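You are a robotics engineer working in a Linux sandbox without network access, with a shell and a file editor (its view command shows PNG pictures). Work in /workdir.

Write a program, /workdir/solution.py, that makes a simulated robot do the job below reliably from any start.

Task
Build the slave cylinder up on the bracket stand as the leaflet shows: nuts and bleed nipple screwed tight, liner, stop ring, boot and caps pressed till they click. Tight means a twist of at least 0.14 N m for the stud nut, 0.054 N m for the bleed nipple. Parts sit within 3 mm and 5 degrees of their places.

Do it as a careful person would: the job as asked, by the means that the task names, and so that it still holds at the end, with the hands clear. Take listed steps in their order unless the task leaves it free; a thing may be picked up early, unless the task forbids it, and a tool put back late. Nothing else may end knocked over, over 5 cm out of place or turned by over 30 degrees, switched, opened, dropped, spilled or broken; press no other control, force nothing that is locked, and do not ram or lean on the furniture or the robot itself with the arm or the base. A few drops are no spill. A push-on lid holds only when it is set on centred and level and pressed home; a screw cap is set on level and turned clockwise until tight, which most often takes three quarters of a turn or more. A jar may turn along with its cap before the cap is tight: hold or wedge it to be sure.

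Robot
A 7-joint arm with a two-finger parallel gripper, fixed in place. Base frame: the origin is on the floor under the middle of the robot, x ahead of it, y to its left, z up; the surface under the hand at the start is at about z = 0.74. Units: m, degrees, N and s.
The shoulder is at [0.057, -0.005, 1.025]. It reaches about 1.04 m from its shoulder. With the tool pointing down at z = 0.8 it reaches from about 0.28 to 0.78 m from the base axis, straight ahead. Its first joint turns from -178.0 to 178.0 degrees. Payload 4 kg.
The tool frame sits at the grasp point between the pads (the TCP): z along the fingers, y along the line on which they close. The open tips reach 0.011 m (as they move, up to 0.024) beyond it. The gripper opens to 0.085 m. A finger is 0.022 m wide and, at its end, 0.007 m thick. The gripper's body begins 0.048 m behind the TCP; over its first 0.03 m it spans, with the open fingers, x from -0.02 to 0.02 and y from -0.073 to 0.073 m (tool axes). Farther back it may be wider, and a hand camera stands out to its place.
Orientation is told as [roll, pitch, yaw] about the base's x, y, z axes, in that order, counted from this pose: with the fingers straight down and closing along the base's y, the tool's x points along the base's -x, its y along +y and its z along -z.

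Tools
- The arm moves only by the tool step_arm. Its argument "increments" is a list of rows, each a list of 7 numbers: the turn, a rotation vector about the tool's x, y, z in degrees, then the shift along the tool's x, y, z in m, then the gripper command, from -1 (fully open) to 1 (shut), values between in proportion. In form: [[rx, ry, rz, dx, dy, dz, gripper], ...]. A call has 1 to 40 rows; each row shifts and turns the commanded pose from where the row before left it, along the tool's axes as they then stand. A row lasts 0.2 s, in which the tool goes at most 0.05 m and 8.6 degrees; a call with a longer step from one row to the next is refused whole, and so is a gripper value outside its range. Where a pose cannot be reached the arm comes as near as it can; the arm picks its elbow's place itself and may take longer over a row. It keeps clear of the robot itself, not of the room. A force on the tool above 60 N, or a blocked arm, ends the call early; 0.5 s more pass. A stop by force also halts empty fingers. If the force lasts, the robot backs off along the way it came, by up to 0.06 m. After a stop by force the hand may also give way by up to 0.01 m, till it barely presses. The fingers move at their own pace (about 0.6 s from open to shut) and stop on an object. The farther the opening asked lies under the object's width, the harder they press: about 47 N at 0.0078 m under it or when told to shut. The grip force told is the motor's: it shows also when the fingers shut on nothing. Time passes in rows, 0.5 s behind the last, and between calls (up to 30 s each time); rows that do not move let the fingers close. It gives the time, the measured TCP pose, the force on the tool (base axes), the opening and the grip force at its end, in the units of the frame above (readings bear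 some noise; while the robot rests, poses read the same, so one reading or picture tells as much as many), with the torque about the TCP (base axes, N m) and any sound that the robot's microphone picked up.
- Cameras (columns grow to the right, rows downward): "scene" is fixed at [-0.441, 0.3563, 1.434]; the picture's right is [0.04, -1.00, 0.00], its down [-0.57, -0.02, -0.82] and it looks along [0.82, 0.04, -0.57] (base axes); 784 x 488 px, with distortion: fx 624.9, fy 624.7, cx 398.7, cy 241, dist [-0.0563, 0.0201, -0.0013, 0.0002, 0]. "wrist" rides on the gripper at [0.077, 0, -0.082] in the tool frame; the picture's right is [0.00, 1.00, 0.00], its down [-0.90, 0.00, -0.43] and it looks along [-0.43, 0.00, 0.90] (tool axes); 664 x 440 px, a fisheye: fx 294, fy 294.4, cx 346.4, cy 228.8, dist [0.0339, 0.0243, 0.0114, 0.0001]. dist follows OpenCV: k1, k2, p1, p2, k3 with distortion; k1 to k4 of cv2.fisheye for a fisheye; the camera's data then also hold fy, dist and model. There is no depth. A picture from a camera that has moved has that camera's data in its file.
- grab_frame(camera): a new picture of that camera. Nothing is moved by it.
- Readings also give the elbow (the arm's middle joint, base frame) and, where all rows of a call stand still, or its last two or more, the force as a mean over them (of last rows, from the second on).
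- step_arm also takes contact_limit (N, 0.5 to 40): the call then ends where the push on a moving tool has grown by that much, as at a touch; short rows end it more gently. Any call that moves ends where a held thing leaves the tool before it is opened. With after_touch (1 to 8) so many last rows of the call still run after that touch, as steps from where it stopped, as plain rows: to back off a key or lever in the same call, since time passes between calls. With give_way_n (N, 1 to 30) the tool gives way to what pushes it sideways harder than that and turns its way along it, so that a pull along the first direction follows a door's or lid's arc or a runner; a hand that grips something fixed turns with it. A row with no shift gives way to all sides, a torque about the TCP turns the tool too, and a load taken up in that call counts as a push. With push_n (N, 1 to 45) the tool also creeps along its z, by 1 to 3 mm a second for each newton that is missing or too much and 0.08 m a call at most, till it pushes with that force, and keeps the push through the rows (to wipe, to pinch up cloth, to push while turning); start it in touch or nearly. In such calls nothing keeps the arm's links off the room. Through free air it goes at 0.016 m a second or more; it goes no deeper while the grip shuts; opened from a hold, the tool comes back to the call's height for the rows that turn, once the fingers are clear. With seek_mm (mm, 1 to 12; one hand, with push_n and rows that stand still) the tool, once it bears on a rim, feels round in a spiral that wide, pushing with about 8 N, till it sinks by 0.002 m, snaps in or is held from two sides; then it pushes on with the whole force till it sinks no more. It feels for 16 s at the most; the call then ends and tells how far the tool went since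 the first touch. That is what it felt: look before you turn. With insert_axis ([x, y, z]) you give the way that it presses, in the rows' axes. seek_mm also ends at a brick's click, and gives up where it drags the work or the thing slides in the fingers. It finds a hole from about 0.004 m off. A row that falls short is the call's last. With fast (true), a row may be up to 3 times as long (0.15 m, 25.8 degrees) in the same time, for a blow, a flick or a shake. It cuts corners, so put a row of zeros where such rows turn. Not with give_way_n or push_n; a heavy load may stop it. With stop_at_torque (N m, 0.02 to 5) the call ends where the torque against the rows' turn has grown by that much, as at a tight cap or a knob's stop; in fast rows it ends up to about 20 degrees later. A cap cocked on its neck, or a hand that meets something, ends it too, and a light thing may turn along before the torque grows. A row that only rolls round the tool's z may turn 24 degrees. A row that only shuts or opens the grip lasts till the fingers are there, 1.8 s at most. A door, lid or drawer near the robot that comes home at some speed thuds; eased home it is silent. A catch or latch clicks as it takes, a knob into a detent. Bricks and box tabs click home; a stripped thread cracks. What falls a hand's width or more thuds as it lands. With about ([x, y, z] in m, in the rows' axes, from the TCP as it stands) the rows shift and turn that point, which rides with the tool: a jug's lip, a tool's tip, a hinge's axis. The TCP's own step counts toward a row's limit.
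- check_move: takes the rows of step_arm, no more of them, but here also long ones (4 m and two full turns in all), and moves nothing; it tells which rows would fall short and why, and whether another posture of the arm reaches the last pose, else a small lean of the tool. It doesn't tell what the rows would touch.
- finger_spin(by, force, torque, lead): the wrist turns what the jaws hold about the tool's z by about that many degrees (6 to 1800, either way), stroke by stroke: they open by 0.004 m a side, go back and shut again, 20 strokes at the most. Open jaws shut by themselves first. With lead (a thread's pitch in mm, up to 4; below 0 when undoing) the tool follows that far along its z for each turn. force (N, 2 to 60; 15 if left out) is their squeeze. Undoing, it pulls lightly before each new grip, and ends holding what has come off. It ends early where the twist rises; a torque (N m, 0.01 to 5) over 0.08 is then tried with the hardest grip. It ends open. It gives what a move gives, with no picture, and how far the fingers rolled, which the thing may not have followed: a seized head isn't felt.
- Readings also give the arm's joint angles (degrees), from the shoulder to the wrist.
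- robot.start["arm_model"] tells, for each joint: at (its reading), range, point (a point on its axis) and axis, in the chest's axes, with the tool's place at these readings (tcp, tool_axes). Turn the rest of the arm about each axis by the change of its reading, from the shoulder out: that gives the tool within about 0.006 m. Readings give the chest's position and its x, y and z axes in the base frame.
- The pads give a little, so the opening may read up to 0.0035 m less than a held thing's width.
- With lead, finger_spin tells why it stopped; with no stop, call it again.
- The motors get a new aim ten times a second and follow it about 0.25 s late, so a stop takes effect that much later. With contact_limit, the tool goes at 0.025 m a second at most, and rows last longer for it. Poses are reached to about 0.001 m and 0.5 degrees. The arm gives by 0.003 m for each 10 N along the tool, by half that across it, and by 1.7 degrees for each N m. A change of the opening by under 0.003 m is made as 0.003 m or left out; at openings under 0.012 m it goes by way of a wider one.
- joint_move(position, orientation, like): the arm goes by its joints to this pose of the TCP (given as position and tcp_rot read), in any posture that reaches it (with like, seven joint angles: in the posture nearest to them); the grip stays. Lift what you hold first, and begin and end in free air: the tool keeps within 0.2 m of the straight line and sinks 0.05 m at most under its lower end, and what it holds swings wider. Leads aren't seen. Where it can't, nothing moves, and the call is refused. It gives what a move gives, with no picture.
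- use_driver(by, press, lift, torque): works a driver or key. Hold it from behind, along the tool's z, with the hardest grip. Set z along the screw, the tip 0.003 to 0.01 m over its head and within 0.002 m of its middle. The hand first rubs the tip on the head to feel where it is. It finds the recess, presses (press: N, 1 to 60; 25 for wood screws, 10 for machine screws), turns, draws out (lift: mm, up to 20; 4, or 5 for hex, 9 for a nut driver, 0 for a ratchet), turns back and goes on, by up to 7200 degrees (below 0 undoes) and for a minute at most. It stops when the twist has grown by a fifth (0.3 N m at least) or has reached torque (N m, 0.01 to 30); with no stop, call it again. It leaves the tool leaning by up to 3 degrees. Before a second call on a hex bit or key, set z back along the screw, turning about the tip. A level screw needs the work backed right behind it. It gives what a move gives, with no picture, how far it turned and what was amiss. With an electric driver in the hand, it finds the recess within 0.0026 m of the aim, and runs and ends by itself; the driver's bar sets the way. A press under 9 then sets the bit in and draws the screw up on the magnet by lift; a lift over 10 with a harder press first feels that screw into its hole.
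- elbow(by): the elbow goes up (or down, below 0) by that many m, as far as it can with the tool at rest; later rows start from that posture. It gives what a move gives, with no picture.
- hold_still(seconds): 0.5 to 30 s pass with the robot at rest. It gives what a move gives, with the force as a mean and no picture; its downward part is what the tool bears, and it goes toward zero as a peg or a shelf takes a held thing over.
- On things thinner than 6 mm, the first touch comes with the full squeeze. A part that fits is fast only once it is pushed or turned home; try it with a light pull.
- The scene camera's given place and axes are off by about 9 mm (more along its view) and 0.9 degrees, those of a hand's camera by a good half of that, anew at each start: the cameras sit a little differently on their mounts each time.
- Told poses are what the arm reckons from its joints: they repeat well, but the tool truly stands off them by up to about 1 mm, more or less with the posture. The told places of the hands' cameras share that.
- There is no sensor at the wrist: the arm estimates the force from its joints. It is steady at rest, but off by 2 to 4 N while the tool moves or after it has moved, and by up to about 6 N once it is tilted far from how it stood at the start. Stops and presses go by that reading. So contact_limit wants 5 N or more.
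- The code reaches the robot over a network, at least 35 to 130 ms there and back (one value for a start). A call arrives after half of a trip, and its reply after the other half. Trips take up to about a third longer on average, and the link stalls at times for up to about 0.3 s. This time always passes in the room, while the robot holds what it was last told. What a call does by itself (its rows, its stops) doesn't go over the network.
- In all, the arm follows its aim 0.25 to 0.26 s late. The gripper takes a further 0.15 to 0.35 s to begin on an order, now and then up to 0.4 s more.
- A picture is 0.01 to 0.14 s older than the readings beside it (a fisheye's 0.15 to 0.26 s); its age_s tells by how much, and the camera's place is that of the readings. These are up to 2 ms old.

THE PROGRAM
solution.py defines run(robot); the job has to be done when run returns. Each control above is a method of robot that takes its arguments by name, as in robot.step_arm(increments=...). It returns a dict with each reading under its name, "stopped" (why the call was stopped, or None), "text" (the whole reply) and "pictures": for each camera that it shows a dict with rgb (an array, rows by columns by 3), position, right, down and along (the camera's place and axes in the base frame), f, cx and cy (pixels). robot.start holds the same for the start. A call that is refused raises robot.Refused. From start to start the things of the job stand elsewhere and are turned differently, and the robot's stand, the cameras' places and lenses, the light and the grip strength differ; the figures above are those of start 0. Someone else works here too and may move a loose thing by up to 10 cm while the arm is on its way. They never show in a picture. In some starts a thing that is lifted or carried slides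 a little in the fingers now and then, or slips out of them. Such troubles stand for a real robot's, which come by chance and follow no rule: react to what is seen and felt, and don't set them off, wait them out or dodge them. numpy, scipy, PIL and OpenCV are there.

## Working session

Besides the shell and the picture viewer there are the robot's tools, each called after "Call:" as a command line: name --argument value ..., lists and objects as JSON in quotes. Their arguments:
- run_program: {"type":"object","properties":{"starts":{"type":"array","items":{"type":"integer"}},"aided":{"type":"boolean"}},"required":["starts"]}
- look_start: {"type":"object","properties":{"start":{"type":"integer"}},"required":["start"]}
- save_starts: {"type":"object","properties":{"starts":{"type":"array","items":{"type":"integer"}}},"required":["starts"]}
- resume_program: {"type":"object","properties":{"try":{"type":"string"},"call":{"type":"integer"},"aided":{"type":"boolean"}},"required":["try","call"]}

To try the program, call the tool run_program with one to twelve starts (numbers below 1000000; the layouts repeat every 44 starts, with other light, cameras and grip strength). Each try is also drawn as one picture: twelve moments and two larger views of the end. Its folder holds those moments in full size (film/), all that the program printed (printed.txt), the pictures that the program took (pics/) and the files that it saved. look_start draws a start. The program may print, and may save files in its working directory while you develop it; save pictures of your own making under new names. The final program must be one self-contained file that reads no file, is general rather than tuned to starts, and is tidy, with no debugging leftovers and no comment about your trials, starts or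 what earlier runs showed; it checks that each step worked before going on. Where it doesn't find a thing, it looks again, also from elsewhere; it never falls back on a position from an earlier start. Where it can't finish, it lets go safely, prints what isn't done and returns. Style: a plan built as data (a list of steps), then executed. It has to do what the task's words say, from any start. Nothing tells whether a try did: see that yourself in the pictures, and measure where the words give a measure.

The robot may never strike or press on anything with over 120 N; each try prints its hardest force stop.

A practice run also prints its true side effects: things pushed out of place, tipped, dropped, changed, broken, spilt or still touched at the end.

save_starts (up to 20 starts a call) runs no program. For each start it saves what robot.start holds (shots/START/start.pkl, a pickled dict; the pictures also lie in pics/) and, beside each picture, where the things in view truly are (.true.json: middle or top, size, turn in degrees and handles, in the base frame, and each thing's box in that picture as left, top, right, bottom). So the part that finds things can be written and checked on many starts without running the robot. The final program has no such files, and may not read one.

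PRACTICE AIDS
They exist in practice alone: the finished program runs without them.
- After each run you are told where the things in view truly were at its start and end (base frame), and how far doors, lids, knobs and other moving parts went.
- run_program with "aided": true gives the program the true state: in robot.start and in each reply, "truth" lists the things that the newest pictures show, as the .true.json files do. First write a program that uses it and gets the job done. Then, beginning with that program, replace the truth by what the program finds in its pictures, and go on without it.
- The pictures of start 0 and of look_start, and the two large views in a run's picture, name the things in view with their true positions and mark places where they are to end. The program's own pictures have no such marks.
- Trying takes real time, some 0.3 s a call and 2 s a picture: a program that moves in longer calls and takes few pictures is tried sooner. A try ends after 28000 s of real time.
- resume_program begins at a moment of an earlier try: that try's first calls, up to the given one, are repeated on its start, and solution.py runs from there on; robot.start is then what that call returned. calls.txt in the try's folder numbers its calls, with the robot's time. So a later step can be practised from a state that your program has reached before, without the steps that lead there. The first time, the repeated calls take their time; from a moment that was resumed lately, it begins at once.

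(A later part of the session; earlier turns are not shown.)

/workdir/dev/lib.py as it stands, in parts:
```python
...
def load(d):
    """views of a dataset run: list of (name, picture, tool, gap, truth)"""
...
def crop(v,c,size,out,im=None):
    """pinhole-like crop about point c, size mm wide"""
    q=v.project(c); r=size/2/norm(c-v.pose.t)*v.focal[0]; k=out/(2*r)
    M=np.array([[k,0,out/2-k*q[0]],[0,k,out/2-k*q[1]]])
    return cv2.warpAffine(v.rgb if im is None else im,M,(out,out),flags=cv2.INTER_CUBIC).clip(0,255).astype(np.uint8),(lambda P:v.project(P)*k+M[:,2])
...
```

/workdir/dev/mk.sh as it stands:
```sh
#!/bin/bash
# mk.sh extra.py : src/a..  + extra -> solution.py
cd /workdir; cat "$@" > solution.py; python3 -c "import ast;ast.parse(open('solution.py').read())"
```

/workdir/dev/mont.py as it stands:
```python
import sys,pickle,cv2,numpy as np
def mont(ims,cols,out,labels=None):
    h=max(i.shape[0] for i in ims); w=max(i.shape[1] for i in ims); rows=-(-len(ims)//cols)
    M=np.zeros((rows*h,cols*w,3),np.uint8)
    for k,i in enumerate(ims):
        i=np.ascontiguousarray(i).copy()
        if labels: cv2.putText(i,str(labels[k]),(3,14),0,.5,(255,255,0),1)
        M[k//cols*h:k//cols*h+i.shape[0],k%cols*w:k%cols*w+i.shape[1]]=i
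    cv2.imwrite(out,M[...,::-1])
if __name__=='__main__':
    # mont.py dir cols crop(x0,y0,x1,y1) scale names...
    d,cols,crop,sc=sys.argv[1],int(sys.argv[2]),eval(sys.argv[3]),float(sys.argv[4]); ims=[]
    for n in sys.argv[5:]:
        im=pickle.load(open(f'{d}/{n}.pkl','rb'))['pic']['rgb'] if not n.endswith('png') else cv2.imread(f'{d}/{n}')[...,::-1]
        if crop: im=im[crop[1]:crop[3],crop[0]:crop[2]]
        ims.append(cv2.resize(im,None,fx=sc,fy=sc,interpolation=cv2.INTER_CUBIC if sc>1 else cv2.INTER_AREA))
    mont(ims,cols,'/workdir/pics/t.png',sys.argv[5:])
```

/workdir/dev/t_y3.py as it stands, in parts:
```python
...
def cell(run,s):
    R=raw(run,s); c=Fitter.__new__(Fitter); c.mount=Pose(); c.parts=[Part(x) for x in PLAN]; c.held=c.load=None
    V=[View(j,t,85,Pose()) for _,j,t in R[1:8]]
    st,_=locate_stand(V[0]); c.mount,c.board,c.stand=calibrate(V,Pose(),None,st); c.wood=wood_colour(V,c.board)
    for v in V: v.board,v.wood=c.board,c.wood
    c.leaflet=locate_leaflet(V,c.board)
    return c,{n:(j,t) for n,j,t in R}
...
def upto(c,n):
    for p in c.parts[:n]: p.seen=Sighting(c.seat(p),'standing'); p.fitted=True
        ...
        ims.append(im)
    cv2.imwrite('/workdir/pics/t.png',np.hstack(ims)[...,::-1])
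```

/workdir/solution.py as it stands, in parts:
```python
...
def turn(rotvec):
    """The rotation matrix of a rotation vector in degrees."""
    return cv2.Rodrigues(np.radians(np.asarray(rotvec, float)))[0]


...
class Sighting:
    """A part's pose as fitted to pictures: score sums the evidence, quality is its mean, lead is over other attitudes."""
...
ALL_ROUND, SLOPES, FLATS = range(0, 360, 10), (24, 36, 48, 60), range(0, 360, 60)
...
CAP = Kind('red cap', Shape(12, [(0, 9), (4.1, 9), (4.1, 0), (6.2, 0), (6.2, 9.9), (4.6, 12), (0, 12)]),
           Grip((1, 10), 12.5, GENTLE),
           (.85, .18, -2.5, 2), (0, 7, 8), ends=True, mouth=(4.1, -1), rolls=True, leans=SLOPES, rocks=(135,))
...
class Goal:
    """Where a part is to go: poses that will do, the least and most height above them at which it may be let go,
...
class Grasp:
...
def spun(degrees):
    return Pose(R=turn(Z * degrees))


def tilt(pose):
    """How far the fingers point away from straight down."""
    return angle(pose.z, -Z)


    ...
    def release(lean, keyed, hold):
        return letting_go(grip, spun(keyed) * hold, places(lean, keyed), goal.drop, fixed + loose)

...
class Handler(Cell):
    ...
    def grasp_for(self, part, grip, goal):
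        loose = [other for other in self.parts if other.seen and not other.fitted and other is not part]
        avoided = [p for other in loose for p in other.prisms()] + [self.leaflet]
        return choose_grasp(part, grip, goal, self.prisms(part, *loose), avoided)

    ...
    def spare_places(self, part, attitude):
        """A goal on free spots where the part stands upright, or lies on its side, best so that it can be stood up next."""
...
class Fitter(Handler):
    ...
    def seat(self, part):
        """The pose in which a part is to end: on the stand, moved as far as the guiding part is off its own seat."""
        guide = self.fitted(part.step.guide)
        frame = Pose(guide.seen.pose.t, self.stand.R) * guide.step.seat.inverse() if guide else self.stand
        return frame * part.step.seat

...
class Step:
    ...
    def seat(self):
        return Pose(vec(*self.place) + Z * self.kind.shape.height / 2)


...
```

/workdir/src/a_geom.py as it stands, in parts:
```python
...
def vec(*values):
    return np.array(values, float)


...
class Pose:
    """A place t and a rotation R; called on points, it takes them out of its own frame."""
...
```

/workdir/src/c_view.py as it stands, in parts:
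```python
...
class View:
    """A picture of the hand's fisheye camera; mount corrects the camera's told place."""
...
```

```bash
cd /workdir; for s in 137 0 1 36; do echo == $s; grep -A12 "grasp_for red cap" runs/087_start$s/log.txt | grep "red cap\|TRUE\|work_in\|TROUB" | cut -c1-140; done; for s in 21 10; do echo == $s; grep "TRUE\|regrip\|set_down\|TROUB\|inspect\|fit " runs/087_start$s/log.txt | cut -c1-140; done; for s in 142 128; do echo == $s; grep "OFFSET\|washer\|TROUB\|TRUE" runs/087_start$s/log.txt | grep -v "grasp_for\|take \|take_b" | cut -c1-170; done; cd dev; python - <<'E'
from lib import *
ims=[]
for n,p,t,g,tr in load('/workdir/runs/087_start128')[17:27]:
    v=View(p,t,g,Pose()); im=crop(v,vec(497,-178,830),120,320)[0].copy(); cv2.putText(im,n[:26],(5,18),0,.6,(255,255,0),2); ims.append(im)
cv2.imwrite('/workdir/pics/t.png',np.vstack([np.hstack(ims[i:i+5]) for i in (0,5)])[...,::-1])
E
```

```text
== 137
 138    388 grasp_for red cap skew0 cost 6.9 tilt 30->60 open 24 drop 2.0 cpu 4 pic 30
 146    410 take red cap tip [472.  -81.7  23.8] tilt 30 gap 12.5 sq 24 F [-1.2 -0.7 -0.8]   cpu 0 pic 31
 150    419 take_bearings red cap True stand [-0.1 -0.6  0. ] match 0.37 seat [-0. -0.  0.] INHAND [-0.7  0.4  0.2] tilt 0/0 cpu 0 pic 32
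 154    428 work_in  short 0.7 of 2.7 tip [ 86.4 -36.4 103.3] tilt 60 gap 12.5 sq 24 F [-0.3 -6.8  4.2]   cpu 0 pic 32
 156    430 set_in red cap tip [ 85.7 -35.6 127.9] tilt 60 gap 18.7 sq 0 F [ 1.  -2.8  0.2]   cpu 0 pic 32
 157    430 TRUE ['[ 86.4 -35.9 105.3] 0 180.0']
 172    454 press red cap tip [ 85.6 -36.6 129. ] tilt 0 gap 0.0 sq 48 F [ 1.5 -1.   0.3]   cpu 0 pic 33
== 0
 146    435 grasp_for red cap skew0 cost 7.7 tilt 10->80 open 24 drop 2.3 cpu 3 pic 30
 154    452 take red cap tip [ 443.4 -157.3   18.1] tilt 10 gap 12.4 sq 12 F [-0.3 -1.2 -0.9]   cpu 0 pic 31
 159    467 take_bearings red cap True stand [0.2 0.1 0. ] match 0.64 seat [-0.  0.  0.] INHAND [-0.2  0.3  0.6] tilt 2/0 cpu 0 pic 32
 161    473 work_in  short 0.7 of 2.4 tip [ 81.9 -35.3 112.1] tilt 80 gap 12.4 sq 11 F [-2.4 -3.   0. ]   cpu 0 pic 32
 163    475 set_in red cap tip [ 81.9 -35.5 133.4] tilt 80 gap 18.8 sq 0 F [-2.3 -3.7 -1.4]   cpu 0 pic 32
 164    475 TRUE ['[ 85.1 -36.1 105.1] 0 -41.0']
== 1
 113    320 grasp_for red cap skew0 cost 8.2 tilt 10->80 open 24 drop 2.3 cpu 4 pic 23
 121    343 take red cap tip [ 443.8 -173.5   18.4] tilt 10 gap 12.4 sq 18 F [-1.  -0.1 -1.9]   cpu 0 pic 24
 126    357 take_bearings red cap True stand [-0.1  0.3  0. ] match 0.74 seat [0.1 0.  0. ] INHAND [ 1.3  0.1 -0.3] tilt 2/0 cpu 0 pic 25
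 129    365 work_in  short 0.9 of 2.4 tip [ 82.4 -35.5 112.2] tilt 80 gap 12.4 sq 18 F [-0.2  0.7 -2.2]   cpu 0 pic 25
 131    367 set_in red cap tip [ 81.7 -36.1 132.1] tilt 80 gap 18.8 sq 0 F [-0.6 -0.3 -3.4]   cpu 0 pic 25
 132    367 TRUE ['[ 85.  -36.1 105.4] 0 -132.0']
== 36
 118    339 grasp_for red cap skew0 cost 8.7 tilt 30->60 open 18 drop 2.0 cpu 5 pic 23
 126    363 take red cap tip [465.  -96.2  23.2] tilt 30 gap 12.4 sq 19 F [ 0.6  0.  -0.6]   cpu 0 pic 24
 130    378 take_bearings red cap True stand [0.2 0.4 0. ] match 0.47 seat [0. 0. 0.] INHAND [ 1.4 -0.8 -0.2] tilt 2/0 cpu 0 pic 25
 134    391 work_in  short -1.8 of 2.7 tip [ 85.7 -37.1 101.1] tilt 61 gap 12.4 sq 20 F [1.1 0.9 2.6] ow 5: it sank and bears agai  cpu 0 pi
 136    393 set_in red cap tip [ 85.6 -36.9 126.5] tilt 60 gap 18.8 sq 0 F [-0.8 -0.2 -0.5]   cpu 0 pic 25
 137    393 TRUE ['[ 86.5 -36.4 105.1] 0 127.0']
== 21
  24     52 inspect liner True standing [-162.3   52.8    8. ] tilt 0 q 0.59 lead 287 err [ 0.1  0.7 -0.2] 0 cpu 0 pic 7
  40     77 TRUE ['[-25.6  -3.4  68.8] 9 -100.0']
  77    180 regrip liner tip [-25.5  -3.4  70.6] tilt 0 gap 79.2 sq 49 F [ 0.  -1.  -0.6]   cpu 0 pic 10
  77    180 TROUBLE level liner the liner lies askew | tip [-25.5  -3.4  70.6] tilt 0 gap 79.2 sq 49 F [ 0.  -1.  -0.6]   pic 10 ['[-25.6  -
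  85    198 set_down  tip [ 299.5 -170.7   28.7] tilt 0 gap 85.3 sq 0 F [-1.6 -0.7 -1.1]   cpu 0 pic 10
  87    199 inspect liner True standing [ 299. -171.    8.] tilt 0 q 0.68 lead 327 err [ 1.1  0.1 -0.2] 0 cpu 0 pic 11
 103    230 TRUE ['[-24.9  -2.7  60.8] 0 -35.0']
 126    271 fit liner  cpu 8 pic 15
== 10
  24     52 inspect liner True standing [-187.1   30.2    8. ] tilt 0 q 0.61 lead 296 err [ 1.8 -0.7 -0.2] 0 cpu 0 pic 7
  40     90 TRUE ['[-26.3  -3.2  70.8] 19 94.0']
  78    191 regrip liner tip [-25.6  -3.1  70.6] tilt 0 gap 79.7 sq 58 F [-0.2  0.1  0.3]   cpu 0 pic 10
  78    191 TROUBLE level liner the liner lies askew | tip [-25.6  -3.1  70.6] tilt 0 gap 79.7 sq 58 F [-0.2  0.1  0.3]   pic 10 ['[-26.3  -
  87    208 set_down  tip [ -90.4 -170.8   33.8] tilt 0 gap 85.3 sq 0 F [ 0.   0.7 -0.3]   cpu 0 pic 10
  89    210 inspect liner True standing [ -90.8 -172.8    8. ] tilt 0 q 0.75 lead 351 err [ 0.4  0.7 -0.2] 0 cpu 0 pic 11
 105    240 TRUE ['[-25.6  -2.1  60.8] 0 161.0']
 129    283 fit liner  cpu 8 pic 15
== 142
  41     87 TRUE ['[87.1 -3.1 69. ] 0 -45.0']
  65    134 TRUE ['[87.6  0.7 58. ] 0 -45.0']
  70    140 inspect washer True standing [-315.9  -65.3    9. ] tilt 0 q 0.78 lead 136 err [1.3 1.1 0. ] 0 cpu 0 pic 17
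  80    156 OFFSET (np.float64(1.1522467738965751), 0, 14)
  84    161 TRUE ['[128.   -2.4  78. ] 0 -117.0', '[-265.1  -64.7    9. ] 0 -45.0']
  86    163 height_over_seat washer dz -1 q 0.62 true [1.  0.3 0.4] 0 cpu 0 pic 21
  86    163 settle washer tip [127.5  -4.1 112.7] tilt 0 gap 85.2 sq 0 F [0.  1.2 0.3]   cpu 0 pic 21
  86    163 fit washer  cpu 1 pic 21
  90    169 inspect washer True standing [-266.6  -64.9    9. ] tilt 0 q 0.81 lead 138 err [ 1.2 -0.9  0. ] 0 cpu 0 pic 22
 102    190 OFFSET (np.float64(-1.2743394381921442), 0, 14)
 106    195 TRUE ['[127.9  -2.8  78. ] 0 -117.0', '[46.6 -2.2 78. ] 0 -114.0']
 108    197 height_over_seat washer dz 1 q 0.62 true [0.2 1.5 0.4] 0 cpu 0 pic 26
 108    197 settle washer tip [ 47.5  -2.9 113.2] tilt 0 gap 84.8 sq 0 F [ 0.2 -0.2 -1.5]   cpu 0 pic 26
 108    197 fit washer  cpu 1 pic 26
== 128
  40     95 TRUE ['[89.  -3.  68.3] 0 -90.0']
  62    140 TRUE ['[88.1  1.  57.3] 0 -91.0']
  67    147 inspect washer True standing [-314.9  -64.2    9. ] tilt 0 q 0.84 lead 140 err [ 2.1  0.2 -0.7] 0 cpu 0 pic 17
  78    165 OFFSET (np.float64(1.5286059702616166), 0, 14)
  82    170 TRUE ['[260.3 -20.1   8.3] 90 67.0', '[-264.7  -63.7    8.3] 0 -90.0']
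  84    173 height_over_seat washer dz 0 q 0.00 true [ -16.7 -132.6  -69.3] 90 cpu 0 pic 21
  94    195 straighten washer False cpu 0 pic 21
  96    198 height_over_seat washer dz 0 q 0.00 true [ -16.7 -132.6  -69.3] 90 cpu 0 pic 22
 100    210 height_over_seat washer dz 0 q 0.00 true [ -16.8 -132.8  -69.3] 90 cpu 0 pic 23
 104    218 height_over_seat washer dz 0 q 0.00 true [ -16.7 -132.8  -69.3] 90 cpu 0 pic 24
 104    218 TROUBLE check washer the washer is not seen on its seat | tip [135.   -3.5 112.3] tilt 12 gap 84.8 sq 0 F [ 0.   0.4 -1.1]   pic 24 ['[260.4 -20.1   8.3] 90 6
 116    242 straighten washer False cpu 0 pic 24
 118    244 height_over_seat washer dz 0 q 0.00 true [ -16.6 -132.6  -69.3] 90 cpu 0 pic 25
 122    256 height_over_seat washer dz 0 q 0.00 true [ -16.6 -132.7  -69.3] 90 cpu 0 pic 26
 126    265 height_over_seat washer dz 0 q 0.00 true [ -16.6 -133.   -69.3] 90 cpu 0 pic 27
 132    277 inspect washer False standing [127.9  -3.4  85.6] tilt 0 q 0.00 lead 0 err [ -16.6 -132.7  -77.3] 90 cpu 1 pic 29
 142    302 find washer None standing [439.9 -39.7 -10.4] tilt 0 q 0.26 lead 106 err [ 19.5 179.3  18.7] 90 cpu 1 pic 32
 149    320 inspect washer False standing [439.9 -39.7 -10.4] tilt 0 q 0.26 lead 106 err [ 19.5 179.3  18.7] 90 cpu 0 pic 34
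 201    434 TROUBLE find washer the washer is not to be seen | tip [400.7  20.2 139.2] tilt 0 gap 85.3 sq 0 F [-1.5  1.5 -0.8]   pic 51 ['[260.6 -20.1   8.3] 90 67.0', '[
 245    530 TROUBLE find washer the washer is not to be seen | tip [400.4  19.6 139.7] tilt 0 gap 85.3 sq 0 F [ 0.4  0.4 -0.6]   pic 65 ['[260.6 -20.1   8.3] 90 67.0', '[
 245    530 TROUBLE fit washer the washer could not be fitted | tip [400.4  19.6 139.7] tilt 0 gap 85.3 sq 0 F [ 0.4  0.4 -0.6]   pic 65 ['[260.6 -20.1   8.3] 90 67.0', '
```

View /workdir/pics/t.png

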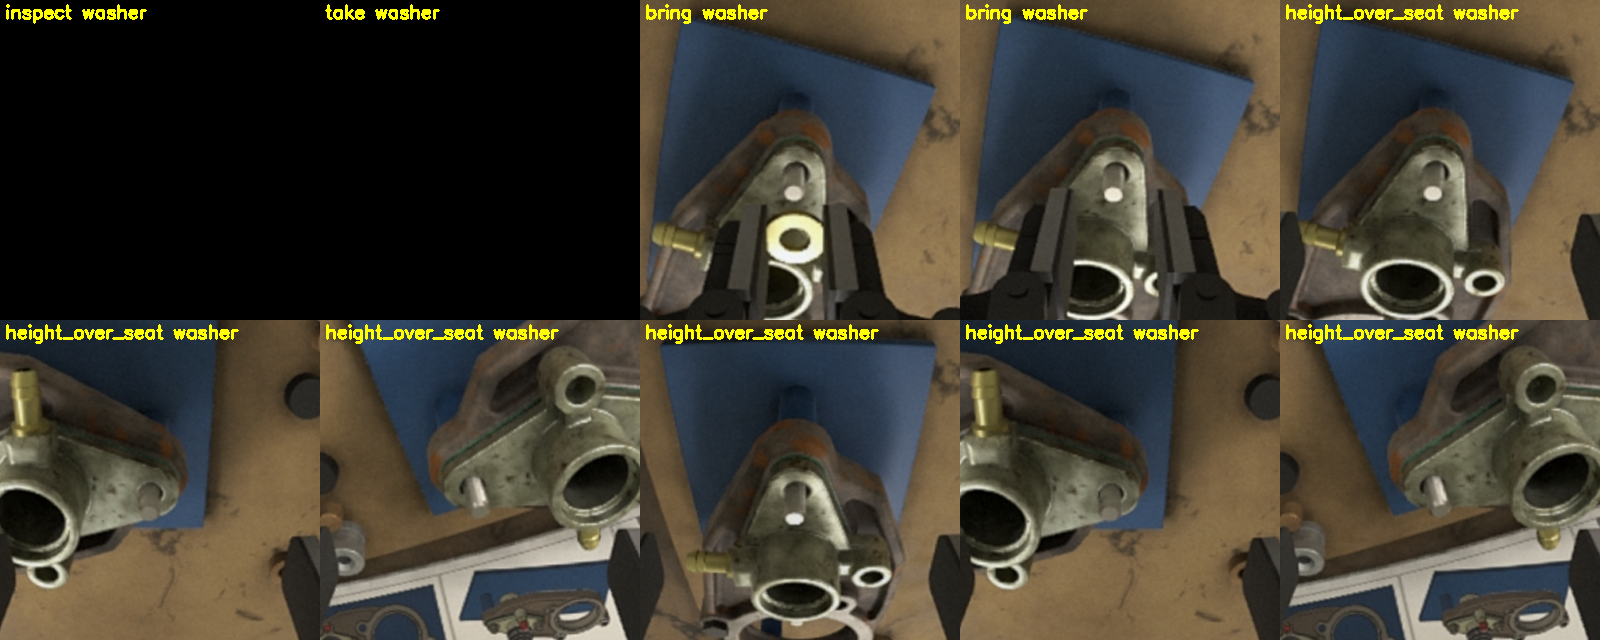

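```bash
cd /workdir/dev; cat > t_y6.py <<'E'
from t_y3 import *
c,R=cell('085',int(sys.argv[1])); upto(c,12); p=c.parts[12]
p.seen=Sighting(c.stand*Pose(vec(420,-100,6),turn(Y*180)),'upturned')
g=c.grasp_for(p,replace(CAP.grip,spins=ALL_ROUND),c.spare_places(p,'lying'))
for pose in [g.release+Z*-(g.release.t[2]-c.board.t[2]-6.2)]+[c.stand*Pose(vec(299,-170,6.5),turn(Z*y)@turn(Y*90)) for y in (0,120,240)]:
    p.seen=Sighting(pose,'lying')
    g=c.grasp_for(p,CAP.grip,Goal([c.seat(p)*spun(a) for a in p.step.spins],p.step.drop,95))
    print(sys.argv[1],g and ('tilt %.0f->%.0f drop %.1f'%(tilt(p.seen.pose*g.hold),tilt(g.release*g.hold),g.release.t[2]-c.seat(p).t[2])))
E
(OMP_NUM_THREADS=1 timeout 80 python t_y6.py 128 & OMP_NUM_THREADS=1 timeout 80 python t_y6.py 142; wait); cd ..; dev/mk.sh src/*.py; awk 'length>130{print FILENAME": "FNR}' solution.py; python -m pyflakes solution.py 2>/dev/null | head; diff dev/solution_085.py solution.py; cp solution.py dev/solution_088.py
```

```text
128 tilt 30->60 drop 2.0
128 tilt 40->50 drop 2.2
128 tilt 40->50 drop 2.2
128 tilt 30->60 drop 2.0
142 tilt 40->50 drop 2.2
142 tilt 40->50 drop 2.2
142 tilt 40->50 drop 2.2
142 tilt 10->80 drop 2.3
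1821c1821,1822
<         """Pushes lightly on a wide part from changing sides, first across the way it was held, till it lies level."""
---
>         """Pushes lightly on a wide part from changing sides, first across the way it was held, till it lies level.
>         One that stays wedged is taken out again, by the two sides that stand alike."""
1823c1824,1825
<         for spin, force in zip(across + vec(0, 0, 90, 45, 135, 0), (15, 28, 20, 25, 25, 32)):
---
>         heights = {}
>         for spin, force in zip(across + vec(0, 0, 90, 45, 135, 0, 0), (15, 28, 20, 25, 25, 32, 0)):
1826c1828,1829
<             if self.lower(tool + -Z * 4) < 7.5:
---
>             heights[spin] = self.lower(tool + -Z * 4)
>             if heights[spin] < 7.5:
1829a1833
>         self.regrip(part, top + Z * 1.5, min(heights, key=heights.get))
1831a1836,1845
>     def regrip(self, part, place, spin):
>         """Grips what stands out of its bore of a wedged part, the finger tips at this place."""
>         grip = part.kind.grip
>         tool = self.upright(place, [grip.width, WIDE], (spin, spin + 180), part)
>         self.travel(tool + Z * 35, WIDE)
>         self.lower(tool, 2)
>         self.go(grip.width - grip.squeeze, still=1)
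>         self.held, self.grip, self.hold = part, grip, part.seen.pose.inverse() * self.arm.aim
>         self.load = self.hold.local(part.kind.shape.hull[::3])
> 
1867a1882,1892
>     def shows_colour(self, kind, view, top):
>         """Whether the gasket's green or a washer's yellow shows round this place. What lies under these has a like outline."""
>         if kind is GASKET:
>             tones, shown = plan_view(view, view.tones, circle(top, sum(GASKET.patch[:2]) / 2)[0][None])
>             return (tones[shown][:, 0] + self.wood[0] < -.06).sum() > .8 * shown.sum()
>         if kind is WASHER:
>             ways = bearing(view.pose.t - top) + np.arange(-100, 101, 5)
>             tones, shown = plan_view(view, view.tones, vec(*(top + heading(way) * 7 for way in ways))[None])
>             return (tones[shown][:, 1] < -.04).sum() > .2 * shown.sum()
>         return True
> 
1880,1883c1905,1906
<         if part.kind is GASKET:  # the bracket under it has the same outline, so its green has to show too
<             tones, shown = plan_view(view, view.tones, circle(top, sum(GASKET.patch[:2]) / 2)[0][None])
<             if (tones[shown][:, 0] + self.wood[0] < -.06).sum() <= .8 * shown.sum():
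<                 return 0, 0
---
>         if not self.shows_colour(part.kind, view, top):
>             return 0, 0
1924a1948,1954
>     def settle(self, part):
>         """Makes sure by eye that a part is down on its stud. Unless that is plain, it may hang there and is centred first."""
>         height, quality = self.height_over_seat(part, None)
>         if height > 3 or quality < .38:
>             self.straighten(part)
>             self.check(part)
> 
1926,1927c1956,1959
<         """Whether a part is on or over its seat after a mishap."""
<         return norm((part.seen.pose.t - self.seat(part).t)[:2]) < 30 and (self.straighten(part) or self.shows_on_seat(part, 15))
---
>         """Whether a part is on or over its seat after a mishap. A cap has to be felt, as what it goes on looks much like it."""
>         if norm((part.seen.pose.t - self.seat(part).t)[:2]) > 30:
>             return False
>         return self.straighten(part) or part.kind not in (CAP, TIP) and self.shows_on_seat(part, 15)
1993c2025
< SEEN, SUNK = Fitter.check, Fitter.sink
---
> SEEN, SETTLED, SUNK = Fitter.check, Fitter.settle, Fitter.sink
2001c2033
<     *(Step(WASHER, bore(76.4, x), (.3, 8), [SEEN]) for x in STUDS),
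---
>     *(Step(WASHER, bore(76.4, x), (.3, 8), [SETTLED]) for x in STUDS),
2008c2040
<     Step(CAP, bore(98, y=BOSS[1]), (2, 8), [clicked(0), SEEN], BARREL),
---
>     Step(CAP, bore(98, y=BOSS[1]), (2, 3.5), [clicked(0), SEEN], BARREL),
```

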